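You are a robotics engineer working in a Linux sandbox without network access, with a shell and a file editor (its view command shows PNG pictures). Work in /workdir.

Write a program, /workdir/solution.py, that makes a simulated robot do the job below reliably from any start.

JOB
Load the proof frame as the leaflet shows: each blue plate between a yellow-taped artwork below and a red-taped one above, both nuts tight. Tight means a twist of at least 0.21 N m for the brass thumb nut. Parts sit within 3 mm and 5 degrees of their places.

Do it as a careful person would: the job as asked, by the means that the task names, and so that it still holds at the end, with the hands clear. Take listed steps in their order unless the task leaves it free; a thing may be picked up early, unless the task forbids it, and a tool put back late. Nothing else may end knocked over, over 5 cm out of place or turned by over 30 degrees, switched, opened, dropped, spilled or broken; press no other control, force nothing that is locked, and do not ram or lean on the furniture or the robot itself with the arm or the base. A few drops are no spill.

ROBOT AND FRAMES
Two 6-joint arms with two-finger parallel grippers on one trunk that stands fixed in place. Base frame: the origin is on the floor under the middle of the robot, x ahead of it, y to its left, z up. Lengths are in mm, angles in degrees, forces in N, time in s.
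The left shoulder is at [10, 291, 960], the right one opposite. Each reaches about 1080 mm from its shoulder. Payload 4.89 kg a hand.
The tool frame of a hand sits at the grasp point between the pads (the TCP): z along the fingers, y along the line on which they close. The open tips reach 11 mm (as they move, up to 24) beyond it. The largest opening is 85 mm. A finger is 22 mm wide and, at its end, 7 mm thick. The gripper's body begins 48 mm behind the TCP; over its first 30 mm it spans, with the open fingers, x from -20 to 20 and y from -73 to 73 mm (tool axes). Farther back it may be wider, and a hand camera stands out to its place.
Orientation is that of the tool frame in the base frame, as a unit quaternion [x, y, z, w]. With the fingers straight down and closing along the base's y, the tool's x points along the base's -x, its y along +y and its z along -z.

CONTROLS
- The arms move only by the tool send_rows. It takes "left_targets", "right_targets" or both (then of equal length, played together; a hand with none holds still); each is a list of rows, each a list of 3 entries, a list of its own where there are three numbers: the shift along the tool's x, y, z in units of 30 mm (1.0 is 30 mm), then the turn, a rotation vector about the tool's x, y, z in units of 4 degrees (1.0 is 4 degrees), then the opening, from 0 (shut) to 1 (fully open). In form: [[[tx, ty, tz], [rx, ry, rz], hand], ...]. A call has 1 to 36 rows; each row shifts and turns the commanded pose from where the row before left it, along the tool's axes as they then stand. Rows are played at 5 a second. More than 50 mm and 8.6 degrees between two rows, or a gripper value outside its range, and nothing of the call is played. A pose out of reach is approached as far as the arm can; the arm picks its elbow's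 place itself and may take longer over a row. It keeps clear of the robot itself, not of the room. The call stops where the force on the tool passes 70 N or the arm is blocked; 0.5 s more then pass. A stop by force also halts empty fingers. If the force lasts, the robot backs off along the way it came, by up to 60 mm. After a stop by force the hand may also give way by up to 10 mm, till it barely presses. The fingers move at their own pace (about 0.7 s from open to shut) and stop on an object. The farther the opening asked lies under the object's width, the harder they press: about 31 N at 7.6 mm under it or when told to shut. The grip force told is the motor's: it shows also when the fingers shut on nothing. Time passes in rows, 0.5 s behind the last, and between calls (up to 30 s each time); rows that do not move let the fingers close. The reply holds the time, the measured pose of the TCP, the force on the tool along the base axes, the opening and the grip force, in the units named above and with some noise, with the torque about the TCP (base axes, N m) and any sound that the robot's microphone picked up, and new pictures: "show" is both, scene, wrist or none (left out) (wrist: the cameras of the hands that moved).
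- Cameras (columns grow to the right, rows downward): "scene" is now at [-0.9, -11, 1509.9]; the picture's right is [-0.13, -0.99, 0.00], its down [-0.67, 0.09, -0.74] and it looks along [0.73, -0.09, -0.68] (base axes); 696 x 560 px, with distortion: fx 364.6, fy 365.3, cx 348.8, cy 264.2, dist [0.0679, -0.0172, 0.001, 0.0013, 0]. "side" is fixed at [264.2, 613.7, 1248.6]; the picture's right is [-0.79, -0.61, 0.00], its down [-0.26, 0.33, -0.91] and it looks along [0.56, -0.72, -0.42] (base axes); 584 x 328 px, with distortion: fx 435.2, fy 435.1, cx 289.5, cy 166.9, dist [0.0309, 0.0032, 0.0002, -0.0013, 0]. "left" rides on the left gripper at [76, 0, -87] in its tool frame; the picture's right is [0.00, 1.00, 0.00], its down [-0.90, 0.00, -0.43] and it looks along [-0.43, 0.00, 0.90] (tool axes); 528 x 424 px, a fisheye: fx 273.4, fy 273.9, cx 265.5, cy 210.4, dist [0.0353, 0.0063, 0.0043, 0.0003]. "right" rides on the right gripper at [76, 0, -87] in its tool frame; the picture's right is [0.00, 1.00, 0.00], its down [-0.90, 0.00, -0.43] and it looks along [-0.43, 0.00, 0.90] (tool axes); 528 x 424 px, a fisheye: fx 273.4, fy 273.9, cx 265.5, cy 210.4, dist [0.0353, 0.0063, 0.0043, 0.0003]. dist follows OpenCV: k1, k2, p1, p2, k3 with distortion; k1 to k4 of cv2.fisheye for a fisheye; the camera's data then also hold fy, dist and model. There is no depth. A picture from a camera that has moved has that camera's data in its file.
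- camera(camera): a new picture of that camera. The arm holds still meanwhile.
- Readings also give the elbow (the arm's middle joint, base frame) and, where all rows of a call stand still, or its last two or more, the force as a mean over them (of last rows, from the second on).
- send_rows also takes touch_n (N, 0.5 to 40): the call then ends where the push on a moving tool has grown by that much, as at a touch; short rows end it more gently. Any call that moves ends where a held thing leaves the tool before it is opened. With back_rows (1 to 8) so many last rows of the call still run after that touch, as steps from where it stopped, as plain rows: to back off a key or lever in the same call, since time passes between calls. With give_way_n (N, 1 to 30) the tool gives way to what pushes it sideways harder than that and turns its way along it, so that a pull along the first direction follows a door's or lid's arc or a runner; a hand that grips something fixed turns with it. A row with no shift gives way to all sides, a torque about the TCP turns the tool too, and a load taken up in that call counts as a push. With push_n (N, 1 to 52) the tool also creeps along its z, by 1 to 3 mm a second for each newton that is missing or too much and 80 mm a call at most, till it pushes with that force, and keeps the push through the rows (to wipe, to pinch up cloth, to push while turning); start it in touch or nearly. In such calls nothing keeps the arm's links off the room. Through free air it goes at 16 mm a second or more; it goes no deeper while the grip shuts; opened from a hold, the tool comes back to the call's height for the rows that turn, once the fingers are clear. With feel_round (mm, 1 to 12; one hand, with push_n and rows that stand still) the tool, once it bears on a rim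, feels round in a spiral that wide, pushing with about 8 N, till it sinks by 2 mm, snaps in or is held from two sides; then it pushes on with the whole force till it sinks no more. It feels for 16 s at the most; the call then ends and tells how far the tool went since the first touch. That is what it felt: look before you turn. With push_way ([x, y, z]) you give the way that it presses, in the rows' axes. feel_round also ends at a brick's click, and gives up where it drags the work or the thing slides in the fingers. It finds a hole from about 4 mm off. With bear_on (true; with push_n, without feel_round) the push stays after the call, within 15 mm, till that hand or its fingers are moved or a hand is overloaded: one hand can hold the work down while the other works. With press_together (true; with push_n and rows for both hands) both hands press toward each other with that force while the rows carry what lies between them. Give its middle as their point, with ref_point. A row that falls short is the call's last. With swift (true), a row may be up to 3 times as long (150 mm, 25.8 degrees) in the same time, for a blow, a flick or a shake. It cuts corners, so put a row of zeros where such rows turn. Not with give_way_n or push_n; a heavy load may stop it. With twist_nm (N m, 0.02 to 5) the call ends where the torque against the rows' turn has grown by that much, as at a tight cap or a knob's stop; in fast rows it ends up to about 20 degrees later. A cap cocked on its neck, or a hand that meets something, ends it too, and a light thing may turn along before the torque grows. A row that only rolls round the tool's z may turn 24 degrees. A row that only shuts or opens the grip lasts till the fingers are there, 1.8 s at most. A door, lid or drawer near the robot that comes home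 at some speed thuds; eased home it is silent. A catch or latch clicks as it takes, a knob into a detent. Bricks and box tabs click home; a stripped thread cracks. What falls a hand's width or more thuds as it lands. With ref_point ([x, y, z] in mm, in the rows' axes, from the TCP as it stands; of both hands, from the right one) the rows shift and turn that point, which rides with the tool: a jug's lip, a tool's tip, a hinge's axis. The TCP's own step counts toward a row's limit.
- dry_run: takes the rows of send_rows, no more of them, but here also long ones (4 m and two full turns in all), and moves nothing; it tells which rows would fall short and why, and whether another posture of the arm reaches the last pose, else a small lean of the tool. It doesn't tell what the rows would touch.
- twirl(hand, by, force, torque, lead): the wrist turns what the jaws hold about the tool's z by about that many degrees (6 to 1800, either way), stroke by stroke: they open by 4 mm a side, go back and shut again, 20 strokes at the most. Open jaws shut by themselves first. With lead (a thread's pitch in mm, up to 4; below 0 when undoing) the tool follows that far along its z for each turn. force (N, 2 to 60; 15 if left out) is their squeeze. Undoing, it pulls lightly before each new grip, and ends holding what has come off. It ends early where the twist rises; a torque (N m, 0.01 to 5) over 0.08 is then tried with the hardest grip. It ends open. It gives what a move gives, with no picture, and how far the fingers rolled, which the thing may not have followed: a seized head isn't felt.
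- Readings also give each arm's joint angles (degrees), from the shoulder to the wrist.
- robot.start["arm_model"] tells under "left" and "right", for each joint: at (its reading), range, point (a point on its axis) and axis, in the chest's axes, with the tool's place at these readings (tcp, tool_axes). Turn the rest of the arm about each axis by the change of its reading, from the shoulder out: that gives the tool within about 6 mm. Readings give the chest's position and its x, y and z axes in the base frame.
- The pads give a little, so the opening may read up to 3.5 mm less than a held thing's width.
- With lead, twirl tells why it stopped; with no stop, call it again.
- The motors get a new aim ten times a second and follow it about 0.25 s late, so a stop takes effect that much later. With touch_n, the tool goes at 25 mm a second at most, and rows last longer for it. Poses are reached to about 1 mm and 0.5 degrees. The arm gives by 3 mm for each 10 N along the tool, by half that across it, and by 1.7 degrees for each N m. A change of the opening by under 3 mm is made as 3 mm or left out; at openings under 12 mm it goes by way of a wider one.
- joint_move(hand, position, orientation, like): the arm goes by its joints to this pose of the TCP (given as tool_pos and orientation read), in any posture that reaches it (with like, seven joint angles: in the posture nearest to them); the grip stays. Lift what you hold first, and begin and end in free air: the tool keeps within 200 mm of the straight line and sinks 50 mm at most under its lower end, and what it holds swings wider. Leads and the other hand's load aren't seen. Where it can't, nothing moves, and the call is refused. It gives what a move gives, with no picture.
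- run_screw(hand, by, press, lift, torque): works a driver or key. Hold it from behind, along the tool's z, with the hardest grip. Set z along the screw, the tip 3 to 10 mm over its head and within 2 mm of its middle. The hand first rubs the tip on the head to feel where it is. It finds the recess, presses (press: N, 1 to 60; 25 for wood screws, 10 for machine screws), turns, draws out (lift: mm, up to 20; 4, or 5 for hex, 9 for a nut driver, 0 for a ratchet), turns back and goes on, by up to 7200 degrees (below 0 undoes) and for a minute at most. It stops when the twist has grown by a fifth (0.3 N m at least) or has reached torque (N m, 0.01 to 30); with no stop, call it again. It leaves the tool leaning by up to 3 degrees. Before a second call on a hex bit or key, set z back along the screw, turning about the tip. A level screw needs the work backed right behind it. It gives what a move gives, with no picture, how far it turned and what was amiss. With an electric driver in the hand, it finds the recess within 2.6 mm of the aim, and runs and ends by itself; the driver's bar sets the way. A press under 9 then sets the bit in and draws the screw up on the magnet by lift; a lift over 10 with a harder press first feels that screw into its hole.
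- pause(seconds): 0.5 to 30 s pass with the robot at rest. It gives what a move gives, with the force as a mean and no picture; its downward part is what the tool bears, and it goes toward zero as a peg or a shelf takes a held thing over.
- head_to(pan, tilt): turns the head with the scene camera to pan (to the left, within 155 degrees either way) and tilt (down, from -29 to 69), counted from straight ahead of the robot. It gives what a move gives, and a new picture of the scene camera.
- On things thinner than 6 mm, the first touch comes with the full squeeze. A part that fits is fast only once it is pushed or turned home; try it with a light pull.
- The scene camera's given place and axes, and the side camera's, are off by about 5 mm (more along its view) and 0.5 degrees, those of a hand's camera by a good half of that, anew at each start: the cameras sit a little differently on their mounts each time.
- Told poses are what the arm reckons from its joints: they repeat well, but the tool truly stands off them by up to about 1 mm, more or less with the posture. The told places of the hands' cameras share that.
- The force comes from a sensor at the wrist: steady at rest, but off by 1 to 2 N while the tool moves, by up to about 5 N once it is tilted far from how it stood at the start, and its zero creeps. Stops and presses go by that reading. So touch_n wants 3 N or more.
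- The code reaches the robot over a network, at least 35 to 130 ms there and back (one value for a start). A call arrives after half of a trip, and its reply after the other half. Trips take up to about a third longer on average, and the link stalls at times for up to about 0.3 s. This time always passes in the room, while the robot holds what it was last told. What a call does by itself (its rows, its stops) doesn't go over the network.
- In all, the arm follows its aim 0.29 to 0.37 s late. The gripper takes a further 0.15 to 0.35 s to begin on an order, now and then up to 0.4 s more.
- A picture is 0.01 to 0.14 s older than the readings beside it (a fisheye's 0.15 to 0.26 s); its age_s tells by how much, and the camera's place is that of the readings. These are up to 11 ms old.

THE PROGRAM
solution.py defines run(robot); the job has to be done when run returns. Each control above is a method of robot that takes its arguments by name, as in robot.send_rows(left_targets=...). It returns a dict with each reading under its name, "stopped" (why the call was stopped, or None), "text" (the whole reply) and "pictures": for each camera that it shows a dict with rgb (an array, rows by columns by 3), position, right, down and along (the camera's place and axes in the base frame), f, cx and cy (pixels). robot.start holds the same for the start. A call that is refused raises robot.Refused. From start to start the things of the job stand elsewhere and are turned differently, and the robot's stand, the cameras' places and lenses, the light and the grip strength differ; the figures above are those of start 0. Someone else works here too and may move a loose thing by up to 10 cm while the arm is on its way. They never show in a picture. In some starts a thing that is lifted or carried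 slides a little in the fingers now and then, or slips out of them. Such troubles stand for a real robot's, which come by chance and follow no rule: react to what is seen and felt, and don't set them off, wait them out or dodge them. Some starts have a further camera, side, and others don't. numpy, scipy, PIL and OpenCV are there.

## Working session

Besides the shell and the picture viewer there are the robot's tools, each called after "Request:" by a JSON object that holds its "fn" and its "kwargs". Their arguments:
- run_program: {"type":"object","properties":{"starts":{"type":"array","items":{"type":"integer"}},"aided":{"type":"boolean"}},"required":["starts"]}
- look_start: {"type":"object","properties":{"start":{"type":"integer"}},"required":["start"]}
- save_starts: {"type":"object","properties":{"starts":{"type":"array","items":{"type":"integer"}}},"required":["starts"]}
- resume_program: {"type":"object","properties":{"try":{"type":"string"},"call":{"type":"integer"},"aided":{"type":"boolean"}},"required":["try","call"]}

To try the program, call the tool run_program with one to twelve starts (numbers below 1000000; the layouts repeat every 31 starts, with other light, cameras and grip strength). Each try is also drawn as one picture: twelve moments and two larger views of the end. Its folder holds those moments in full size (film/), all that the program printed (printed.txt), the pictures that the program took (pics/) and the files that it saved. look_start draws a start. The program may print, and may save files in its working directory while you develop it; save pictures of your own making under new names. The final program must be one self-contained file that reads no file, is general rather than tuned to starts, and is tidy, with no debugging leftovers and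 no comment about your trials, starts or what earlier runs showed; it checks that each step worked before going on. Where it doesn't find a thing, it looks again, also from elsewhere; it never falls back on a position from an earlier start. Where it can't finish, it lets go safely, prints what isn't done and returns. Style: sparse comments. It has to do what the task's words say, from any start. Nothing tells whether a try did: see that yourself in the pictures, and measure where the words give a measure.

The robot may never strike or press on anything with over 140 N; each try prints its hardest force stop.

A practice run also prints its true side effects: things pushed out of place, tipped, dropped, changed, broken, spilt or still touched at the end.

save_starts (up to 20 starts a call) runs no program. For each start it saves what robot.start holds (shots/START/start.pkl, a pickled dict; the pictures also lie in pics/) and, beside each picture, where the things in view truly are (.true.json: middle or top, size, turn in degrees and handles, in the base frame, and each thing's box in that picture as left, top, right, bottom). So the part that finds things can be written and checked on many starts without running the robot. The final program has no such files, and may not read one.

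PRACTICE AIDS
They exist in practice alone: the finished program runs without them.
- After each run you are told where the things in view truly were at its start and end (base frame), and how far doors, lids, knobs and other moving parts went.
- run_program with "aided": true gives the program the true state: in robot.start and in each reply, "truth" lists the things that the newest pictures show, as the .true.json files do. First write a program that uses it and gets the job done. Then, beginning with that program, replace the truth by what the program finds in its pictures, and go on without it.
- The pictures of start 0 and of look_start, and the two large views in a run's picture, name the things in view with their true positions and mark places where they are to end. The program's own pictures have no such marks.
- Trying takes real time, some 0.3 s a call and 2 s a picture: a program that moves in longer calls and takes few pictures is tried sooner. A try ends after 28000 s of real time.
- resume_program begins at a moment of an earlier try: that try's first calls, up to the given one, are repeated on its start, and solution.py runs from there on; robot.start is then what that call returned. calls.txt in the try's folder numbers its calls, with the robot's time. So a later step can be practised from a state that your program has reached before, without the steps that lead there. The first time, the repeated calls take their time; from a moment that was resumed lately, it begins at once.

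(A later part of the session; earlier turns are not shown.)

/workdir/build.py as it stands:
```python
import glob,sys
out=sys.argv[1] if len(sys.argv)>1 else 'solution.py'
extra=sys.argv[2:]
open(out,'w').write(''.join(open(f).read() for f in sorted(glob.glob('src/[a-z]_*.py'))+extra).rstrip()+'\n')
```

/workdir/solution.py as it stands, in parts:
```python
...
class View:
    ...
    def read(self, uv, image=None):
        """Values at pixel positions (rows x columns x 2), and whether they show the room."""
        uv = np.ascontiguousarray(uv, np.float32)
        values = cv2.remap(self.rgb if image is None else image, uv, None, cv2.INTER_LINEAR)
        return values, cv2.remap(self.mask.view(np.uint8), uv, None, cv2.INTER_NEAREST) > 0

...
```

```bash
cd /workdir && cat src/g_job.py
```

```text
# ---------------------------------------------------------------- the job

# The parts' seats on the base, in the order of the leaflet.
SEATS = {'meter': [flat(0, 0, FLOOR)],
         'pin': [flat(x, HOLE_Y, DECK - 16) for x in PIN_HOLES],
         'yellow': [flat(x, 0, DECK) for x in PEDESTALS],
         'blue': [flat(x, 0, DECK + 3) for x in PEDESTALS],
         'red': [flat(x, 0, DECK + 4) for x in PEDESTALS],
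         'lid': [flat(0, 0, DECK + 7)],
         'nut': [flat(x, 0, STUD_TOP - 8.5) for x in STUDS]}
# How high above its seat a part may be let go, being well into its holes.
ENGAGED = {'meter': 4, 'pin': 8, 'yellow': 9, 'blue': 9, 'red': 8.5, 'lid': 6, 'nut': 4}
NUT_HOME = DECK + 15.5
TIGHT = .25
ATTEMPTS = 8


class Job(Bench):

    def ways_to_lie(self, kind, T, step=15):
        return [T @ flat(0, 0, 0, yaw) for yaw in (range(0, 360, step) if kind in ROUND else (0,))]

    def best_grasp(self, thing, goals, exact, hands=HANDS, holding=False):
        """The cheapest way to take a thing and set it down at one of the goals, or None."""
        width = SIZE[thing.kind][1]
        here = self.relief(thing)
        there = self.relief(thing, *LAYERS) if exact and thing.kind in LAYERS else here
        goals, extra = np.array([T for T, _ in goals]), np.array([cost for _, cost in goals])
        best = Grasp(np.inf, *[None] * 5)
        for hand in hands:
            if holding:
                tools, holds, openings, costs = [self.arm.T], self.arm.hold[None], [width + 10], np.zeros(1)
                crowding = {0: 0.}
            else:
                tools, holds, openings, costs = grasps(thing, self.arm.level, self.front)
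                costs = costs + strain(hand, tools, self.wall) + 6 * (hand != self.arm.hand)
                crowding = {}
            if exact and thing.kind in LAYERS:
                costs = np.where(np.abs(holds[:, 2, 1]) < .1, costs, np.inf)
            rows = np.flatnonzero(np.isfinite(costs))
            ends = goals @ (holds[rows] if exact or thing.kind in ROUND else levelled(holds[rows]))[:, None]
            totals = costs[rows, None] + extra + strain(hand, ends, self.wall - 6 * holding, 4 - 4 * holding)
            for row, column in zip(*np.unravel_index(np.argsort(totals, axis=None), totals.shape)):
                i, total = rows[row], totals[row, column]
                if total >= best.cost:
                    break
                if i not in crowding:
                    crowding[i] = here.crowding(tools[i], openings[i], width)
                total += crowding[i]
                if total < best.cost:
                    total += there.crowding(ends[row, column], width + 10, width)
                if total < best.cost:
                    best = Grasp(total, hand, tools[i], holds[i], openings[i], goals[column])
        return best if best.hand else None

    def to_seat(self, thing, seat, **options):
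        return self.best_grasp(thing, [(T, 0) for T in self.ways_to_lie(thing.kind, self.base.T @ seat)], True, **options)

    def to_rest(self, thing, seat, **options):
        """A way to a free spot from which the thing can go to its seat with a fresh grip."""
        kind, spots = thing.kind, []
        if kind in LAYERS:
            spots += [rack.T @ flat(x, 0, RAIL_TOP, yaw) for rack in self.fixtures if rack.kind == 'rack'
                      for x in range(-105, 106, 15) for yaw in (-90, 90)]
        elif kind == 'lid':
            spots += [stand.T @ flat(0, y, RAIL_TOP, yaw) for stand in self.fixtures if stand.kind == 'stand'
                      for y in (0, -14) for yaw in (0, 180)]
            spots += [rack.T @ flat(x, 0, RAIL_TOP, yaw) for rack in self.fixtures
                      if rack.kind == 'rack' and rack.T[1, 3] > self.base.T[1, 3]
                      for x in (-110, -90, -65) for yaw in (-90, 90)]
        elif kind == 'pin':
            spots += [self.holder.T @ pose((x, 0, 0)) for x in SOCKETS]
        else:
            spots += [flat(self.holder.T[0, 3] + x, self.base.T[1, 3] + y, self.arm.level)
                      for x in (-45, -15, 15) for y in range(-240, 241, 30)]
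        relief = self.relief(thing, *['holder'] * (kind == 'pin'))
        spots = [T for T in spots if relief.bears(Thing(kind, T))]
        for _ in range(8):
            goals = [(way, .05 * (apart(T, self.base.T @ seat) + apart(T, thing.T)))
                     for T in spots for way in self.ways_to_lie(kind, T, 45)]
            grasp = goals and self.best_grasp(thing, goals, False, **options)
            if not grasp:
                break
            was, thing.T = thing.T, grasp.goal
            onward = self.to_seat(thing, seat)
            thing.T = was
            if onward:
                return grasp
            spots = [T for T in spots if apart(T, grasp.goal) > 20 or (T - grasp.goal)[0, 0] ** 2 + (T - grasp.goal)[1, 0] ** 2 > 3]
        return None

    def cost_to_take(self, thing, relief):
        tools, _, openings, costs = grasps(thing, self.arm.level, self.front)
        costs = costs + np.minimum(*(strain(hand, tools, self.wall + 4, 6) for hand in HANDS))
        for i in np.argsort(costs)[:np.isfinite(costs).sum()]:
            crowding = relief.crowding(tools[i], openings[i], SIZE[thing.kind][1])
            if np.isfinite(crowding):
                return costs[i] + 2 * crowding
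        return np.inf

    def to_push(self, point, way, relief):
        for hand, tools in itertools.product(self.hands(), pushing_tools(point, way)):
            if (np.isfinite(strain(hand, tools, self.wall)).all()
                    and all(np.isfinite(relief.crowding(tool, 0, 0)) for tool in tools[::2])):
                return Push(hand, tools, way[-1])
        return None

    def to_slide(self, thing):
        """The first of the pushes that bring a sheet to where it can be taken, or None.

        The thin plate has to overhang the bench's edge for that."""
        level, relief = self.arm.level, self.relief(thing)
        obstacles = np.vstack([P[::7] for other in self.things() if other is not thing and other.T[2, 3] < level + 3
                               for P in top_points(other)])
        obstacles = np.unique((obstacles[:, :2] / 2).round(), axis=0) * 2
        obstacles = np.c_[obstacles, np.full(len(obstacles), level)]
        low = max(self.front + 22, self.holder.T[0, 3] - 60), self.wall - 150
        high = self.holder.T[0, 3] + 360, self.wall + 690
        order, visited = itertools.count(), set()
        queue = [(0, 0, 0, None, None, [flat(*thing.T[:2, 3], level, yaw_of(thing.T))])]
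        best, least = None, np.inf
        while queue and queue[0][0] < least and len(visited) < 600:
            _, _, cost, first, point, way = heapq.heappop(queue)
            T = way[-1]
            cell = *(T[:2, 3] // 8), yaw_of(T) % 180 // 8
            if point is not None:
                push = cell not in visited and self.to_push(point, way, relief)
                if not push:
                    continue
                first = first or push
                total = cost + self.cost_to_take(Thing(thing.kind, T), relief)
                if total < least:
                    best, least = first, total
            visited.add(cell)
            for point, way in slides(T, obstacles):
                T, onward = way[-1], cost + 30 + 1.5 * len(way)
                if (T[:2, 3] > low).all() and (T[:2, 3] < high).all():
                    left = 1.5 * (T[0, 3] - low[0]) + 60 * abs(T[1, 0]) if thing.kind == 'blue' else 20
                    heapq.heappush(queue, (onward + left, next(order), onward, first, point, way))
        return best

    def plan(self, thing, seat):
        """A grasp for the thing, a push if it has to be slid first, or None."""
        slidable = thing.kind in LAYERS and on_bench(thing, self.arm.level)
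        shallow = slidable and tilt_of(thing.T) < 3
        first, second = (self.to_rest, self.to_seat) if shallow else (self.to_seat, self.to_rest)
        grasp = first(thing, seat) or second(thing, seat)
        if grasp or not slidable:
            return grasp
        if thing.kind == 'blue' and np.isinf(self.front):
            self.find_front()
            return self.plan(thing, seat)
        return self.to_slide(thing)

    def inspect(self, thing, plan):
        """Measures a thing from close by, with the hand that is to take it."""
        arm = self.use(plan.hand if plan else self.nearest_hand(thing.T[:3, 3]))
        if thing.kind == 'lid':
            views = [self.look_from(apply(thing.T, (x, 0, 0)) + (-25, 0, 115), most_lean=30) for x in (-110, 110)]
            self.check_base(views)
        elif not isinstance(plan, Grasp):
            views = [self.look_from(thing.T[:3, 3] + (-20, 0, 130), most_lean=30)]
        else:
            self.travel(raised(plan.tool, 65), plan.opening)
            views = [arm.look()]
        target = self.holder if thing.kind == 'pin' else thing
        T, share = refit(views, target.kind, target.T)
        if share < .6:
            for T, _ in find(views[0], target.kind, target.T[2, 3], target.T[:2, 3], 30, least=.5)[:1]:
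                T, share = refit(views, target.kind, T)
        if share < .6:
            if thing.kind != 'pin':
                self.loose.remove(thing)
            raise Trouble(f'the {NAME[thing.kind]} is not where it was')
        if thing.kind == 'pin':
            for pin in self.known('pin'):
                pin.T = T @ inverse(target.T) @ pin.T
        target.T = facing_its_holes(views, T) if thing.kind == 'lid' else T

    def touch_bench(self, T):
        """Sets the fingertips down on the bench, which they should meet at the tool pose T."""
        if self.arm.feel(raised(T, 4), 5, 4) or not self.arm.feel(raised(T, -5), 3, 1):
            raise Trouble('the bench is not felt where it should be')

    def push(self, thing, push):
        arm = self.use(push.hand)
        self.travel(raised(push.tools[0], CLEAR_LIFT), 0)
        self.touch_bench(push.tools[0])
        glide = (arm.T - push.tools[0])[2, 3] - .5
        way = [raised(T, glide) for T in push.tools]
        arm.play(arm.path(way, 7.5, 5.) + way[-1:], touch_n=12)
        thing.T = push.goal
        self.follow(raised(arm.aim, CLEAR_LIFT))

    def pinch_off_bench(self, grasp, width):
        """Closes the jaws with their tips gliding on the bench."""
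        arm = self.arm

        def growth(opening):
            return tip_length(max(opening, width)) - tip_length(grasp.opening)

        self.touch_bench(nudge(grasp.tool, [0, 0, growth(width), 0, 0, 0]))
        openings = np.repeat(np.arange(grasp.opening, width - 4, -3.2), 3)
        arm.play([nudge(raised(arm.aim, .5), [0, 0, -growth(opening), 0, 0, 0]) for opening in openings], openings)

    def approach(self, thing, seat):
        """Looks at a thing, and slides it if need be, till there is a grasp for it."""
        looked_with = None
        for _ in range(25):
            plan = self.plan(thing, seat)
            if looked_with and not plan:
                break
            if plan and plan.hand == looked_with:
                if isinstance(plan, Grasp):
                    return plan
                self.push(thing, plan)
            self.inspect(thing, plan)
            looked_with = self.arm.hand
        raise Trouble(f'there is no way to take the {NAME[thing.kind]}')

    def take(self, thing, seat):
        """Grips a thing and lifts it."""
        grasp = self.approach(thing, seat)
        arm, width = self.use(grasp.hand), SIZE[thing.kind][1]
        self.travel(raised(grasp.tool, CLEAR_LIFT), grasp.opening)
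        if apply(grasp.tool, gripper_points(round(width)))[:, 2].min() < arm.level + 1.5 and grasp.tool[0, 3] > self.front:
            self.pinch_off_bench(grasp, width)
        elif arm.feel(grasp.tool, 5, 4):
            raise Trouble(f'something is in the way at the {NAME[thing.kind]}')
        arm.grip(0, 5)
        if abs(arm.opening - width) > 4:
            raise Trouble(f'the grip missed the {NAME[thing.kind]}')
        # The jaws centre the thing; along them it stays where it was.
        slip = (inverse(grasp.tool) @ arm.T)[:3, 3] * [1, 0, 1]
        arm.held, arm.hold = thing, grasp.hold @ pose(slip)
        self.loose.remove(thing)
        self.follow(raised(arm.aim, 15), touch_n=12)
        self.follow(raised(arm.aim, 15), rest=2)
        self.check_hold()

    def check_hold(self):
        """Measures how the held thing lies in the fingers. Returns the picture."""
        arm, kind = self.arm, self.arm.held.kind
        if abs(arm.opening - SIZE[kind][1]) > 5:
            raise Trouble(f'the {NAME[kind]} slipped out')
        view = arm.look()
        if kind in LAYERS:
            T, share = max((refit([view], kind, arm.carried(), reaches) for reaches in ((8, 4, 2), (30, 16, 8, 4, 2))),
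                           key=lambda f: f[1])
            if share > .55:
                arm.hold = inverse(T) @ arm.T
        return view

    def release(self):
        arm = self.arm
        thing, thing.T = arm.held, arm.carried()
        arm.grip(arm.opening + 10, 5)
        arm.held = None
        self.loose.append(thing)
        self.follow(raised(arm.aim, 65), rest=2)

    def set_aside(self, seat):
        arm = self.arm
        grasp = self.to_rest(arm.held, seat, hands=[arm.hand], holding=True)
        if not grasp:
            raise Trouble(f'there is no room for the {NAME[arm.held.kind]}')
        tool = grasp.goal @ (arm.hold if arm.held.kind in ROUND else levelled(arm.hold))
        self.travel(raised(tool, CLEAR_LIFT))
        arm.feel(raised(tool, -10), 4, 2)
        thing = arm.held
        self.release()
        thing.T = flat(*thing.T[:2, 3], grasp.goal[2, 3], yaw_of(thing.T))

    def insert(self, seat, grasp):
        """Lowers the held thing into its seat. False if it does not go in."""
        arm, kind = self.arm, self.arm.held.kind
        seat = inverse(self.base.T) @ grasp.goal

        def goal():
            return self.base.T @ seat @ arm.hold

        def height():
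            return (arm.T - goal())[2, 3]

        self.travel(raised(goal(), CLEAR_LIFT))
        for spiral in (3.5, 6, 10):
            if not self.check_base([self.check_hold()]):
                self.find_base()
                self.travel(raised(goal(), CLEAR_LIFT))
            if not self.to_seat(arm.held, seat, hands=[arm.hand], holding=True):
                return False
            self.follow(raised(goal(), 29), rest=2)
            arm.feel(raised(goal(), -3), 4.5, 2)
            if height() > (ENGAGED[kind] if kind in LAYERS else 2):
                arm.press(9, feel_round=spiral)
            if height() < ENGAGED[kind] and abs(arm.opening - SIZE[kind][1]) < 5:
                return True
            self.follow(raised(arm.aim, CLEAR_LIFT - height()))
            self.follow(raised(goal(), CLEAR_LIFT), rest=2)
        return False

    def lies_right(self, thing, seat):
        """Whether a part that has just been let go is seen in its seat."""
        T = self.base.T @ seat
        if thing.kind == 'pin':
            return True
        if thing.kind == 'lid':
            view = self.look_from(T[:3, 3] + (-50, 0, 155))
            T, share = fit([view], T, OUTLINE['lid'], (0, 1, 2, 4, 5))
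        else:
            T, share = refit([self.arm.look()], thing.kind, T)
        error = inverse(self.base.T @ seat) @ T
        if share > .5:
            thing.T = T
        ends = apply(error, [(x * SIZE[thing.kind][0], 0, 0) for x in (-.43, .43)])
        return share > .5 and norm(error[:2, 3]) < 2.5 and ends[:, 2].max() < 5.5

    def open_seats(self, kind):
        filled = [seat for other, seat in self.seated if other == kind]
        return [seat for seat in SEATS[kind] if all(apart(seat, other) > 1 for other in filled)]

    def bring(self, kind):
        """Brings one part to its seat, or a step nearer to it."""
        seats = self.open_seats(kind)
        if len(self.known(kind)) < len(seats):
            self.sweep(kind, self.last_seen)
        end = max if self.arm.hand == 'left' else min
        thing = end(self.known(kind), key=lambda thing: thing.T[1, 3])
        seat = end(seats, key=lambda seat: (self.base.T @ seat)[1, 3])
        self.last_seen = thing.T[:3, 3]
        self.take(thing, seat)
        grasp = self.to_seat(thing, seat, hands=[self.arm.hand], holding=True)
        if not (grasp and self.insert(seat, grasp)):
            self.set_aside(seat)
            return
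        self.release()
        if not self.lies_right(thing, seat):
            raise Trouble(f'the {NAME[kind]} is not in its seat')
        self.loose.remove(thing)
        self.seated.append((kind, seat))

    def recover(self):
        """Frees the hand after a trouble and looks round afresh."""
        arm = self.arm
        if arm.held and abs(arm.opening - SIZE[arm.held.kind][1]) < 5:
            self.set_aside(self.open_seats(arm.held.kind)[0])
        else:
            if arm.held:
                self.last_seen = arm.T[:3, 3]
            arm.held = None
            if arm.asked < arm.opening - 2 or arm.opening < 5:
                arm.grip(arm.opening + 10, 5)
        self.scan(self.look_from(np.r_[self.last_seen[:2] + (-40, 0), arm.level + 210], most_lean=10))

    def attempt(self, step, *arguments):
        """Runs a step. After a trouble it puts things in order for the next attempt."""
        for action in (functools.partial(step, *arguments), self.recover):
            try:
                return action()
            except (Trouble, self.robot.Refused) as trouble:
                print(f'Trying again: {trouble}')

    def load(self):
        for kind in SEATS:
            self.last_seen = self.base.T[:3, 3] - (100, 0, 0)
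            for _ in range(len(SEATS[kind]) + ATTEMPTS):
                if self.open_seats(kind):
                    self.attempt(self.bring, kind)
            if self.open_seats(kind):
                raise Trouble(f'a {NAME[kind]} would not go into its seat')
        for _ in range(ATTEMPTS):
            for seat in self.slack_nuts()[:1]:
                self.attempt(self.tighten, seat)

    def slack_nuts(self):
        slack = [seat for seat in SEATS['nut'] if all(apart(seat, other) > 1 for other in self.tight)]
        return sorted(slack, key=lambda seat: apart(self.base.T @ seat, self.arm.T))

    def left_to_do(self):
        parts = [f'{len(self.open_seats(kind))} x {NAME[kind]}' for kind in SEATS if self.open_seats(kind)]
        return parts + [f'tightening {len(self.slack_nuts())} x thumb nut'] * bool(self.slack_nuts())

    def over_nut(self, seat):
        """The hand, and its most upright pose, for turning a nut."""
        p = apply(self.base.T @ seat, (0, 0, 4.5 + tip_length(SIZE['nut'][1])))
        for lean in range(12):
            for hand in self.hands():
                back = (SHOULDER[hand] - p)[:2]
                T = nudge(hand_pose(p - 18 * UP, 0, lean * back / norm(back)), [0, 0, -18, 0, 0, 0])
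                if spare_reach(hand, T, 12) > 3:
                    return hand, T
        raise Trouble('a stud is out of reach')

    def tighten(self, seat):
        """Runs a nut down and proves its twist."""
        hand, T = self.over_nut(seat)
        arm = self.use(hand)
        self.travel(raised(T, CLEAR_LIFT), 44)
        self.check_base([arm.look()])
        hand, T = self.over_nut(seat)
        self.follow(raised(T, 20), rest=1)
        if arm.feel(T, 5, 4):
            raise Trouble('something is in the way at a thumb nut')
        home = T[2, 3] - seat[2, 3] + NUT_HOME
        for _ in range(8):
            arm.command('twirl', hand=hand, by=1080, lead=1.25, torque=.2)
            arm.asked = arm.opening
            if arm.stopped or arm.T[2, 3] < home + 1:
                T = raised(T, max(arm.T[2, 3], home) - T[2, 3])
                arm.move(T, rest=1)
                twist = self.wrench()
                if twist > TIGHT:
                    self.tight.append(seat)
                    return
        raise Trouble('a thumb nut does not get tight')

    def wrench(self):
        """Turns the nut with the hardest grip. Returns the twist that it bore."""
        arm = self.arm
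        arm.grip(0, 6)
        if abs(arm.opening - SIZE['nut'][1]) > 4:
            raise Trouble('the thumb nut is not on its stud')
        rest = arm.moment @ arm.T[:3, 2]
        twist = 0.
        for _ in range(6):
            arm.play([nudge(arm.aim, [0, 0, 0, 0, 0, 2 * k]) for k in range(1, 6)])
            twist = max(twist, rest - arm.moment @ arm.T[:3, 2])
            if twist > .32:
                break
        arm.grip(44, 5)
        return twist

    def clear(self):
        """Lets go of whatever is held and takes the hands away."""
        arm = self.arm
        with contextlib.suppress(Trouble, self.robot.Refused):
            if arm.held:
                self.set_aside(self.open_seats(arm.held.kind)[0])
        with contextlib.suppress(Trouble, self.robot.Refused):
            if arm.held:
                arm.feel(raised(arm.aim, arm.level - 5 - arm.lowest(arm.aim)))
                self.release()
            self.travel(PARKED[arm.hand], 85)


def run(robot):
    job = Job(robot)
    try:
        job.survey()
        job.load()
    except (Trouble, robot.Refused) as trouble:
        print(f'Stopped: {trouble}')
    job.clear()
    to_do = job.left_to_do()
    print('Not done: ' + ', '.join(to_do) if to_do else 'The frame is loaded and both nuts are tight.')
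```

```bash
cd /workdir && cat dbg.py res.py ed.py tmp/drop1.py rv.py; cat runs/023_start9/log.txt | tail -30
```

```text
import time as _time, traceback as _tb, pickle as _pk
np.set_printoptions(precision=1, suppress=True, linewidth=200)
_LOG = []
_N = {'calls': 0, 'pics': 0, 'clock': 0}
def log(*a):
    line = f"[{_N['calls']} p{_N['pics']} {_N['clock']:.0f}s] " + ' '.join(str(x) for x in a)
    open('log.txt', 'a').write(line + '\n')
def _p(T): return f"{T[:3,3]} y{yaw_of(T):.1f} t{tilt_of(T):.1f}"
def _t(T):
    y, l = yaw_and_lean(T); return f"{T[:3,3]} y{y:.0f} l{l}"
class _Robot:
    def __init__(s, r): s.r = r; s.start = r.start; s.Refused = r.Refused
    def __getattr__(s, name):
        def call(**kw):
            rep = getattr(s.r, name)(**kw); _N['calls'] += 1; _N['clock'] = rep.get('clock', _N['clock'])
            _N['pics'] += len(rep.get('pictures') or {})
            opts = {k: v for k, v in kw.items() if 'targets' not in k and k != 'push_way'}
            if rep.get('stopped') or name == 'twirl':
                h = kw.get('hand') or ('left' if 'left_targets' in kw else 'right')
                log('   ', name, opts, rep[h + '_tool_pos'], 'F', rep[h + '_force'], 'op', rep[h + '_opening'], str(rep.get('stopped'))[:110], rep.get('fingers rolled', ''))
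            extra = [l for l in rep.get('text', '').split('\n') if any(w in l.lower() for w in ('sound', 'heard', 'thud', 'short', 'reach'))]
            if extra: log('    TEXT', extra)
            return rep
        return call
def _wrap(cls, name, after=None, before=None):
    f = getattr(cls, name)
    def g(self, *a, **k):
        if before: log(before(self, *a, **k))
        r = f(self, *a, **k)
        if after:
            s = after(self, r, *a, **k)
            if s: log(s)
        return r
    setattr(cls, name, g)
_refit = refit
_QUIET = [0]
def refit(views, kind, T, reaches=(8, 4, 2)):
    r = _refit(views, kind, T, reaches)
    if not _QUIET[0]:
        d = inverse(T) @ r[0]; log('  refit', kind, _p(r[0]), 'd', d[:3, 3], turn_vector(d[:3, :3]), round(r[1], 2))
    return r
_find = find
def find(view, kind, *a, **k):
    _QUIET[0] += 1; r = _find(view, kind, *a, **k); _QUIET[0] -= 1
    if r and (_N['calls'] > 45 or kind in ('base', 'lid', 'holder')): log('  find', kind, [f'{_p(T)} s{s:.2f}' for T, s in r])
    return r
_wrap(Bench, 'calibrate', lambda s, r: f'calibrated {s.arm.hand} {s.arm.mount[:3,3]} base {_p(s.base.T)}')
_wrap(Bench, 'survey', lambda s, r: 'survey ' + '; '.join(f'{t.kind} {_p(t.T)}' for t in s.fixtures + s.loose if t.kind != 'pin'))
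_wrap(Bench, 'check_base', lambda s, r, *v: f'  base {r} {_p(s.base.T)}')
_wrap(Bench, 'sweep', None, lambda s, *a: f'SWEEP {a}')
_wrap(Job, 'plan', lambda s, g, t, seat: 'NO PLAN' if not g else f'PUSH {t.kind} {_p(t.T)} -> {g.hand} {_t(g.tools[0])} goal {_p(g.goal)}' if isinstance(g, Push) else f'plan {t.kind} {_p(t.T)} -> {g.hand} c{g.cost:.0f} {_t(g.tool)} o{g.opening:.0f} hold{g.hold[:3,3]} goal {_p(g.goal)}')
_wrap(Job, 'take', lambda s, r, t, seat: f'  took {t.kind} op {s.arm.opening} hold {s.arm.hold[:3,3]}')
_wrap(Job, 'set_aside', None, lambda s, *a: 'SET ASIDE')
_wrap(Job, 'recover', None, lambda s, *a: 'RECOVER')
def _ins(s, r, seat, g):
    if not s.arm.held: return
    e = inverse(g.goal) @ s.arm.carried(); return f'  insert {r} err {e[:3,3]} {turn_vector(e[:3,:3])}'
_wrap(Job, 'insert', _ins)
_wrap(Job, 'lies_right', lambda s, r, t, seat: f'  lies_right {t.kind} {r} {(inverse(s.base.T @ seat) @ t.T)[:3,3]}')
_wrap(Job, 'wrench', lambda s, r: f'  wrench {r:.3f} z {s.arm.T[2,3]:.1f}')
def _lk(s, v):
    with open('views.pkl', 'ab') as f: _pk.dump((_N['pics'], s.hand, s.T, s.mount, s.opening, s.held and s.held.kind, s.hold), f)
_wrap(Arm, 'look', _lk)
def _save(s, step, *a):
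    th = lambda t: (t.kind, t.T)
    st = dict(call=_N['calls'], hand=s.arm.hand, arms={h: (a.mount, a.level, a.asked) for h, a in s.arms.items()}, base=s.base.T, fixtures=[th(t) for t in s.fixtures],
              loose=[th(t) for t in s.loose], seated=s.seated, tight=s.tight, wall=s.wall, front=s.front)
    with open('states.pkl', 'ab') as f: _pk.dump(st, f)
    return f'== {step.__name__} {a[0] if isinstance(a[0], str) else a[0][:3, 3]}'
_wrap(Job, 'attempt', None, _save)
def _restore(robot, folder, call):
    with open(f'/workdir/{folder}/states.pkl', 'rb') as f:
        st = _pk.load(f)
        while st['call'] != call: st = _pk.load(f)
    robot.start['pictures'] = {h: robot.r.camera(camera=h)['pictures'][h] for h in HANDS}
    j = Job(robot); _N['calls'] = call + 2; _N['pics'] = 2
    for h, a in j.arms.items(): a.mount, a.level, a.asked = st['arms'][h]
    j.arm = j.arms[st['hand']]; j.base = Thing('base', st['base'])
    j.fixtures, j.loose = ([Thing(*t) for t in st[k]] for k in ('fixtures', 'loose'))
    j.holder = [t for t in j.fixtures if t.kind == 'holder'][0]
    j.seated, j.tight, j.wall, j.front = st['seated'], st['tight'], st['wall'], st['front']
    j.last_seen = j.base.T[:3, 3]
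    return j
_T = Trouble.__init__
def _ti(self, *a): log('TROUBLE', *a); _T(self, *a)
Trouble.__init__ = _ti
_run = run
def run(robot):
    t0 = _time.time()
    try: _run(_Robot(robot))
    except Exception: log(_tb.format_exc()); raise
    finally: log('end', round(_time.time() - t0), 'cpu', round(_time.process_time()))
"""python res.py runs/X call [script.py]: builds a solution that goes on from a saved state; script defines go(job)"""
import sys, subprocess
body = open(sys.argv[3]).read() if len(sys.argv) > 3 else 'def go(job):\n    job.load()\n'
open('tmp/res_tail.py', 'w').write('\n' + body + f"""
def _run(robot):
    job = _restore(robot, {sys.argv[1]!r}, {int(sys.argv[2])})
    try: go(job)
    except Trouble as t: print('Stopped', t)
    job.clear(); print(job.left_to_do())
""")
subprocess.run([sys.executable, 'build.py', 'solution.py', 'dbg.py', 'tmp/res_tail.py'])
def sub(path, old, new, count=1):
    s = open(path).read()
    assert s.count(old) >= 1, (path, old)
    open(path, 'w').write(s.replace(old, new, count))
def between(path, a, b, new):
    s = open(path).read()
    i = s.index(a); j = s.index(b, i) if b else len(s)
    open(path, 'w').write(s[:i] + new + s[j:])
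A, B, C, D, E, F, G = ('src/' + n + '.py' for n in ('a_geom', 'b_view', 'c_parts', 'd_arm', 'e_plan', 'f_bench', 'g_job'))
def go(job):
    B = job.base.T
    def drop(kind, p, height, roll=0, gently=False, speed=0):
        thing = job.known(kind)[0]
        job.take(thing, SEATS[kind][1 if kind == 'pin' else 0]); arm = job.arm
        T = job.at_height(pose(apply(B, p), arm.aim[:3, :3]), height)
        job.travel(T)
        if roll:
            T = job.at_height(hand_pose(T[:3, 3], 0, (0, 0)) @ pose(R=turn([0, roll, 0])), height); job.follow(T, rest=2)
        if gently: arm.feel(raised(T, -40), 4, 2)
        if speed:
            way = [shifted(T, (speed * .2 * k, 0, 0)) for k in (-3, -2, -1, 0, 1, 2)]
            job.follow(way[0]); arm.play(way[1:], [0, 30, 30, 30, 30])
        arm.grip(arm.opening + 20, 8); arm.held = None
        job.follow(raised(arm.aim, 60))
    drop('meter', (30, -130, 0), 12, 65)
    drop('nut', (-100, -120, 0), 12, 70)
    drop('nut', (120, -52, 0), 85)
    drop('pin', (-30, -90, 0), 20, gently=True)
    drop('pin', (60, -80, 0), 55)
    drop('pin', (-80, -36, 0), 55)
    drop('pin', (-100, 0, 0), 55)
    for p, z in (((0, -70), 210), ((-80, -70), 130), ((60, -100), 130), ((0, -110), 100)):
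        job.look_from(apply(B, (*p, z)))
    job.look_from(apply(B, (-80, -40, 110)), -90)
    job.look_from(apply(B, (40, -100, 100)), 90)
"""load views of a run: V=views('runs/016_start0'); V[p] -> View"""
import glob,json,pickle,numpy as np
from PIL import Image
from lib import *
class Views:
    def __init__(s,run):
        s.files=[f for f in sorted(glob.glob(run+'/pics/*.png')) if '/000_' not in f]; s.meta={}
        with open(run+'/views.pkl','rb') as f:
            while True:
                try: m=pickle.load(f); s.meta[m[0]]=m
                except EOFError: break
    def rgb(s,p): return np.array(Image.open(s.files[p-1]).convert('RGB'))
    def __getitem__(s,p):
        d=json.load(open(s.files[p-1][:-3]+'json')); d['rgb']=s.rgb(p)
        if p not in s.meta: return View(d)
        m=s.meta[p]; return View(d,m[2],m[3],m[4])
if __name__=='__main__':
    import sys,ds
    V=Views(sys.argv[1]); ps=[int(a) for a in sys.argv[2:]]
    ds.mont([V.rgb(p) for p in ps],'tmp/m.png',min(3,len(ps)),ps,s=1 if len(ps)<=4 else .8)
[36 p2 0s] plan meter [ 767.5 -206.4  739. ] y0.0 t0.0 -> right c10 [ 767.5 -206.4  773.2] y0 l[-0. -0.] o50 hold[ 0.   0.  34.3] goal [881.7 -66.6 751.5] y-89.9 t0.0
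[40 p3 84s]   refit meter [ 766.5 -206.4  739.5] y0.0 t0.0 d [-1.   0.1  0. ] [0. 0. 0.] 1.0
[40 p3 84s] plan meter [ 766.5 -206.4  739.5] y0.0 t0.0 -> right c4 [ 766.5 -206.4  773.7] y0 l[-0. -0.] o50 hold[ 0.   0.  34.3] goal [881.7 -66.6 752. ] y-89.9 t0.0
[48 p4 96s]   took meter op 31.2 hold [ 0.7  0.  34.5]
[50 p4 99s]     send_rows {'touch_n': 6} [751.9, -96.9, 789.1] F [-0.7, 0.4, 0.5] op 31.2 stopped in row 3 (right hand): the force on the tool changed by as much as was asked; the commanded pose now l 
[50 p4 99s] TROUBLE the right arm stopped in row 3 (right hand): the force on the tool changed by as much as was asked; the commanded pose now lies on the row's line, as far along as the tool got
[50 p4 99s] SET ASIDE
[53 p4 107s]     send_rows {'touch_n': 4} [766.7, -186.9, 774.3] F [-0.6, 0.1, 1.1] op 31.2 stopped in row 21 (right hand): the force on the tool changed by as much as was asked; the commanded pose now  
[57 p4 115s] end 43 cpu 1
```

```bash
cd /workdir && python build.py solution.py dbg.py && python -c "import ast;ast.parse(open('solution.py').read())" && cp -r src old/src_v2
```

```text
(no output)
```

Request:
{"fn": "run_program", "kwargs": {"starts": [9,11,1,5,8,10]}}

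```text
start 9: the program ran to its end; ended at 969 s after 351 calls; force stops 0; side effects: none; picture: runs/024_start9/film.png
truly, at the start (base frame, mm): proof frame base middle [882.0, -67.0, 771.0], turned -90.0 degrees; yellow-taped lower artwork middle [749.0, 254.0, 755.0], turned -88.0 degrees; red-taped upper artwork middle [955.0, 235.0, 755.0], turned -90.0 degrees; small blue test plate middle [870.0, 252.0, 754.0], turned -88.0 degrees; register pin middle [750.0, 77.0, 757.0], turned -90.0 degrees; register pin middle [750.0, 32.0, 757.0], turned -90.0 degrees; yellow-taped lower artwork middle [937.0, -449.0, 755.0], turned -87.0 degrees; red-taped upper artwork middle [856.0, -417.0, 755.0], turned -88.0 degrees; small blue test plate middle [778.0, -452.0, 754.0], turned -91.0 degrees; register pin middle [750.0, -13.0, 757.0], turned -90.0 degrees; register pin middle [750.0, -58.0, 757.0], turned -90.0 degrees; orange light meter middle [767.0, -207.0, 750.0], turned 79.0 degrees; clear pressure lid middle [990.0, -100.0, 758.0], turned -90.0 degrees; brass thumb nut middle [747.0, -102.0, 747.0], turned 62.0 degrees; brass thumb nut middle [714.0, -266.0, 747.0], turned -142.0 degrees
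truly, at the end (base frame, mm): proof frame base middle [881.0, -67.0, 771.0], turned -90.0 degrees; yellow-taped lower artwork middle [880.0, 29.0, 770.0], turned -90.0 degrees; red-taped upper artwork middle [880.0, 29.0, 774.0], turned -90.0 degrees; small blue test plate middle [880.0, 29.0, 772.0], turned -90.0 degrees; register pin middle [896.0, 90.0, 770.0], turned -179.0 degrees; register pin middle [897.0, -33.0, 770.0], turned -45.0 degrees; yellow-taped lower artwork middle [881.0, -161.0, 770.0], turned -90.0 degrees; red-taped upper artwork middle [880.0, -162.0, 774.0], turned -90.0 degrees; small blue test plate middle [881.0, -161.0, 772.0], turned -90.0 degrees; register pin middle [897.0, -101.0, 770.0], turned -170.0 degrees; register pin middle [897.0, -222.0, 770.0], turned 0.0 degrees; orange light meter middle [880.0, -66.0, 763.0], turned 169.0 degrees; clear pressure lid middle [881.0, -68.0, 780.0], turned -90.0 degrees; brass thumb nut middle [880.0, 115.0, 792.0], turned -11.0 degrees; brass thumb nut middle [881.0, -249.0, 792.0], turned -151.0 degrees
Trying again: the right arm stopped in row 4 (right hand): the held thing left the tool; the commanded pose is now the measured one
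The frame is loaded and both nuts are tight.

start 11: the program ran to its end; ended at 1100 s after 408 calls; force stops 0; side effects: none; picture: runs/024_start11/film.png
truly, at the start (base frame, mm): proof frame base middle [821.0, -279.0, 771.0], turned -94.0 degrees; yellow-taped lower artwork middle [745.0, 67.0, 755.0], turned -88.0 degrees; red-taped upper artwork middle [991.0, 59.0, 741.0], turned -92.0 degrees; small blue test plate middle [820.0, 70.0, 754.0], turned -88.0 degrees; register pin middle [700.0, -73.0, 757.0], turned -90.0 degrees; register pin middle [700.0, -118.0, 757.0], turned -90.0 degrees; yellow-taped lower artwork middle [976.0, -563.0, 741.0], turned -90.0 degrees; red-taped upper artwork middle [860.0, -600.0, 755.0], turned -91.0 degrees; small blue test plate middle [673.0, -561.0, 754.0], turned -101.0 degrees; register pin middle [700.0, -163.0, 757.0], turned -90.0 degrees; register pin middle [700.0, -208.0, 757.0], turned -90.0 degrees; orange light meter middle [647.0, -332.0, 750.0], turned -5.0 degrees; clear pressure lid middle [940.0, -250.0, 758.0], turned -90.0 degrees; brass thumb nut middle [712.0, -330.0, 747.0], turned -94.0 degrees; brass thumb nut middle [668.0, -412.0, 747.0], turned 158.0 degrees
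truly, at the end (base frame, mm): proof frame base middle [821.0, -279.0, 771.0], turned -94.0 degrees; yellow-taped lower artwork middle [828.0, -185.0, 770.0], turned -94.0 degrees; red-taped upper artwork middle [828.0, -184.0, 774.0], turned -95.0 degrees; small blue test plate middle [828.0, -185.0, 772.0], turned -94.0 degrees; register pin middle [849.0, -125.0, 770.0], turned -169.0 degrees; register pin middle [839.0, -246.0, 770.0], turned -50.0 degrees; yellow-taped lower artwork middle [814.0, -374.0, 770.0], turned -94.0 degrees; red-taped upper artwork middle [814.0, -374.0, 774.0], turned -94.0 degrees; small blue test plate middle [814.0, -374.0, 772.0], turned -94.0 degrees; register pin middle [834.0, -314.0, 770.0], turned -140.0 degrees; register pin middle [826.0, -436.0, 770.0], turned -19.0 degrees; orange light meter middle [821.0, -280.0, 763.0], turned 80.0 degrees; clear pressure lid middle [821.0, -279.0, 780.0], turned -94.0 degrees; brass thumb nut middle [835.0, -98.0, 792.0], turned -111.0 degrees; brass thumb nut middle [808.0, -461.0, 792.0], turned 140.0 degrees; red mesh tin middle [755.0, 590.0, 749.0], turned -90.0 degrees
Trying again: the right arm stopped in row 9 (right hand): the held thing left the tool; the commanded pose is now the measured one
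The frame is loaded and both nuts are tight.

start 1: the program ran to its end; ended at 971 s after 343 calls; force stops 0; side effects: none; picture: runs/024_start1/film.png
truly, at the start (base frame, mm): proof frame base middle [811.0, -115.0, 771.0], turned 88.0 degrees; yellow-taped lower artwork middle [672.0, 204.0, 755.0], turned -87.0 degrees; red-taped upper artwork middle [905.0, 185.0, 755.0], turned -90.0 degrees; small blue test plate middle [813.0, 206.0, 754.0], turned -90.0 degrees; register pin middle [700.0, 27.0, 757.0], turned -90.0 degrees; register pin middle [700.0, -18.0, 757.0], turned -90.0 degrees; yellow-taped lower artwork middle [894.0, -501.0, 755.0], turned -85.0 degrees; red-taped upper artwork middle [805.0, -485.0, 755.0], turned -90.0 degrees; small blue test plate middle [725.0, -466.0, 754.0], turned -92.0 degrees; register pin middle [700.0, -63.0, 757.0], turned -90.0 degrees; register pin middle [700.0, -108.0, 757.0], turned -90.0 degrees; orange light meter middle [649.0, -81.0, 750.0], turned -91.0 degrees; clear pressure lid middle [940.0, -150.0, 758.0], turned -90.0 degrees; brass thumb nut middle [674.0, -280.0, 747.0], turned -61.0 degrees; brass thumb nut middle [708.0, -357.0, 747.0], turned -88.0 degrees
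truly, at the end (base frame, mm): proof frame base middle [811.0, -115.0, 771.0], turned 88.0 degrees; yellow-taped lower artwork middle [815.0, -20.0, 770.0], turned 88.0 degrees; red-taped upper artwork middle [814.0, -19.0, 774.0], turned 88.0 degrees; small blue test plate middle [814.0, -19.0, 772.0], turned 88.0 degrees; register pin middle [801.0, 42.0, 770.0], turned 179.0 degrees; register pin middle [796.0, -80.0, 770.0], turned -137.0 degrees; yellow-taped lower artwork middle [807.0, -209.0, 770.0], turned 88.0 degrees; red-taped upper artwork middle [808.0, -209.0, 774.0], turned 88.0 degrees; small blue test plate middle [807.0, -210.0, 772.0], turned 88.0 degrees; register pin middle [794.0, -148.0, 770.0], turned -47.0 degrees; register pin middle [789.0, -270.0, 770.0], turned -167.0 degrees; orange light meter middle [811.0, -116.0, 763.0], turned -3.0 degrees; clear pressure lid middle [811.0, -115.0, 780.0], turned 88.0 degrees; brass thumb nut middle [818.0, 67.0, 792.0], turned -78.0 degrees; brass thumb nut middle [804.0, -296.0, 792.0], turned -102.0 degrees; red mesh tin middle [755.0, 690.0, 749.0], turned -90.0 degrees
The frame is loaded and both nuts are tight.

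start 5: the program ran to its end; ended at 1204 s after 456 calls; force stops 0; side effects: none; picture: runs/024_start5/film.png
truly, at the start (base frame, mm): proof frame base middle [819.0, -193.0, 771.0], turned -94.0 degrees; yellow-taped lower artwork middle [698.0, 116.0, 755.0], turned -89.0 degrees; red-taped upper artwork middle [907.0, 118.0, 755.0], turned -88.0 degrees; small blue test plate middle [799.0, 120.0, 754.0], turned -93.0 degrees; register pin middle [700.0, -23.0, 757.0], turned -90.0 degrees; register pin middle [700.0, -68.0, 757.0], turned -90.0 degrees; yellow-taped lower artwork middle [909.0, -519.0, 755.0], turned -88.0 degrees; red-taped upper artwork middle [826.0, -516.0, 755.0], turned -86.0 degrees; small blue test plate middle [710.0, -522.0, 754.0], turned -89.0 degrees; register pin middle [700.0, -113.0, 757.0], turned -90.0 degrees; register pin middle [700.0, -158.0, 757.0], turned -90.0 degrees; orange light meter middle [696.0, -405.0, 750.0], turned 39.0 degrees; clear pressure lid middle [940.0, -200.0, 758.0], turned -90.0 degrees; brass thumb nut middle [689.0, -224.0, 747.0], turned -144.0 degrees; brass thumb nut middle [690.0, -317.0, 747.0], turned -166.0 degrees
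truly, at the end (base frame, mm): proof frame base middle [819.0, -193.0, 771.0], turned -94.0 degrees; yellow-taped lower artwork middle [826.0, -98.0, 770.0], turned -94.0 degrees; red-taped upper artwork middle [826.0, -99.0, 774.0], turned -94.0 degrees; small blue test plate middle [826.0, -99.0, 772.0], turned -94.0 degrees; register pin middle [846.0, -39.0, 770.0], turned -4.0 degrees; register pin middle [837.0, -160.0, 770.0], turned -49.0 degrees; yellow-taped lower artwork middle [813.0, -288.0, 770.0], turned -94.0 degrees; red-taped upper artwork middle [814.0, -288.0, 774.0], turned -94.0 degrees; small blue test plate middle [813.0, -288.0, 772.0], turned -94.0 degrees; register pin middle [833.0, -228.0, 770.0], turned -155.0 degrees; register pin middle [825.0, -350.0, 770.0], turned -19.0 degrees; orange light meter middle [820.0, -193.0, 763.0], turned 125.0 degrees; clear pressure lid middle [820.0, -193.0, 780.0], turned -94.0 degrees; brass thumb nut middle [832.0, -12.0, 792.0], turned -158.0 degrees; brass thumb nut middle [807.0, -375.0, 792.0], turned 179.0 degrees; red mesh tin middle [755.0, 640.0, 749.0], turned -90.0 degrees
Trying again: a thumb nut does not get tight
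Trying again: the thumb nut is not on its stud
Trying again: the thumb nut is not on its stud
Trying again: the thumb nut is not on its stud
Trying again: the thumb nut is not on its stud
Trying again: the thumb nut is not on its stud
Trying again: the thumb nut is not on its stud
Not done: tightening 1 x thumb nut

start 8: the program ran to its end; ended at 1051 s after 371 calls; force stops 0; side effects: none; picture: runs/024_start8/film.png
truly, at the start (base frame, mm): proof frame base middle [820.0, -142.0, 771.0], turned -92.0 degrees; yellow-taped lower artwork middle [695.0, 204.0, 755.0], turned -94.0 degrees; red-taped upper artwork middle [1017.0, 163.0, 741.0], turned -95.0 degrees; small blue test plate middle [829.0, 151.0, 754.0], turned -90.0 degrees; register pin middle [700.0, 27.0, 757.0], turned -90.0 degrees; register pin middle [700.0, -18.0, 757.0], turned -90.0 degrees; yellow-taped lower artwork middle [929.0, -501.0, 755.0], turned -87.0 degrees; red-taped upper artwork middle [813.0, -464.0, 755.0], turned -88.0 degrees; small blue test plate middle [696.0, -465.0, 754.0], turned -91.0 degrees; register pin middle [700.0, -63.0, 757.0], turned -90.0 degrees; register pin middle [700.0, -108.0, 757.0], turned -90.0 degrees; orange light meter middle [700.0, 72.0, 750.0], turned -20.0 degrees; clear pressure lid middle [940.0, -150.0, 758.0], turned -90.0 degrees; brass thumb nut middle [681.0, -168.0, 747.0], turned 124.0 degrees; brass thumb nut middle [713.0, -360.0, 747.0], turned -24.0 degrees
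truly, at the end (base frame, mm): proof frame base middle [820.0, -142.0, 771.0], turned -92.0 degrees; yellow-taped lower artwork middle [823.0, -46.0, 770.0], turned -92.0 degrees; red-taped upper artwork middle [823.0, -46.0, 774.0], turned -92.0 degrees; small blue test plate middle [823.0, -46.0, 772.0], turned -92.0 degrees; register pin middle [841.0, 14.0, 770.0], turned -167.0 degrees; register pin middle [837.0, -108.0, 770.0], turned -47.0 degrees; yellow-taped lower artwork middle [817.0, -236.0, 770.0], turned -92.0 degrees; red-taped upper artwork middle [817.0, -236.0, 774.0], turned -92.0 degrees; small blue test plate middle [817.0, -236.0, 772.0], turned -92.0 degrees; register pin middle [835.0, -176.0, 770.0], turned -138.0 degrees; register pin middle [831.0, -298.0, 770.0], turned -17.0 degrees; orange light meter middle [820.0, -141.0, 763.0], turned 68.0 degrees; clear pressure lid middle [820.0, -141.0, 780.0], turned -92.0 degrees; brass thumb nut middle [825.0, 40.0, 792.0], turned 119.0 degrees; brass thumb nut middle [814.0, -324.0, 792.0], turned -37.0 degrees; red mesh tin middle [755.0, 690.0, 749.0], turned -90.0 degrees
Trying again: the grip missed the thumb nut
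The frame is loaded and both nuts are tight.

start 10: the program ran to its end; ended at 1008 s after 364 calls; force stops 0; side effects: none; picture: runs/024_start10/film.png
truly, at the start (base frame, mm): proof frame base middle [826.0, -182.0, 771.0], turned -86.0 degrees; yellow-taped lower artwork middle [688.0, 167.0, 755.0], turned -88.0 degrees; red-taped upper artwork middle [922.0, 163.0, 755.0], turned -89.0 degrees; small blue test plate middle [783.0, 169.0, 754.0], turned -95.0 degrees; register pin middle [700.0, 27.0, 757.0], turned -90.0 degrees; register pin middle [700.0, -18.0, 757.0], turned -90.0 degrees; yellow-taped lower artwork middle [934.0, -501.0, 755.0], turned -89.0 degrees; red-taped upper artwork middle [805.0, -485.0, 755.0], turned -90.0 degrees; small blue test plate middle [675.0, -503.0, 754.0], turned -93.0 degrees; register pin middle [700.0, -63.0, 757.0], turned -90.0 degrees; register pin middle [700.0, -108.0, 757.0], turned -90.0 degrees; orange light meter middle [658.0, -129.0, 750.0], turned -145.0 degrees; clear pressure lid middle [940.0, -150.0, 758.0], turned -90.0 degrees; brass thumb nut middle [719.0, -202.0, 747.0], turned 141.0 degrees; brass thumb nut middle [704.0, -271.0, 747.0], turned 60.0 degrees
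truly, at the end (base frame, mm): proof frame base middle [827.0, -182.0, 771.0], turned -86.0 degrees; yellow-taped lower artwork middle [821.0, -88.0, 770.0], turned -86.0 degrees; red-taped upper artwork middle [820.0, -87.0, 774.0], turned -86.0 degrees; small blue test plate middle [821.0, -88.0, 772.0], turned -86.0 degrees; register pin middle [832.0, -26.0, 770.0], turned -161.0 degrees; register pin middle [840.0, -147.0, 770.0], turned -41.0 degrees; yellow-taped lower artwork middle [833.0, -277.0, 770.0], turned -86.0 degrees; red-taped upper artwork middle [833.0, -277.0, 774.0], turned -86.0 degrees; small blue test plate middle [833.0, -277.0, 772.0], turned -86.0 degrees; register pin middle [845.0, -215.0, 770.0], turned -131.0 degrees; register pin middle [853.0, -337.0, 770.0], turned -168.0 degrees; orange light meter middle [827.0, -183.0, 763.0], turned 129.0 degrees; clear pressure lid middle [827.0, -182.0, 780.0], turned -86.0 degrees; brass thumb nut middle [814.0, -1.0, 792.0], turned 130.0 degrees; brass thumb nut middle [839.0, -364.0, 792.0], turned 51.0 degrees; red mesh tin middle [755.0, 690.0, 749.0], turned -90.0 degrees
Trying again: the right arm stopped in row 1 (right hand): the held thing left the tool; the commanded pose is now the measured one
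Trying again: the grip missed the thumb nut
The frame is loaded and both nuts are tight.
```

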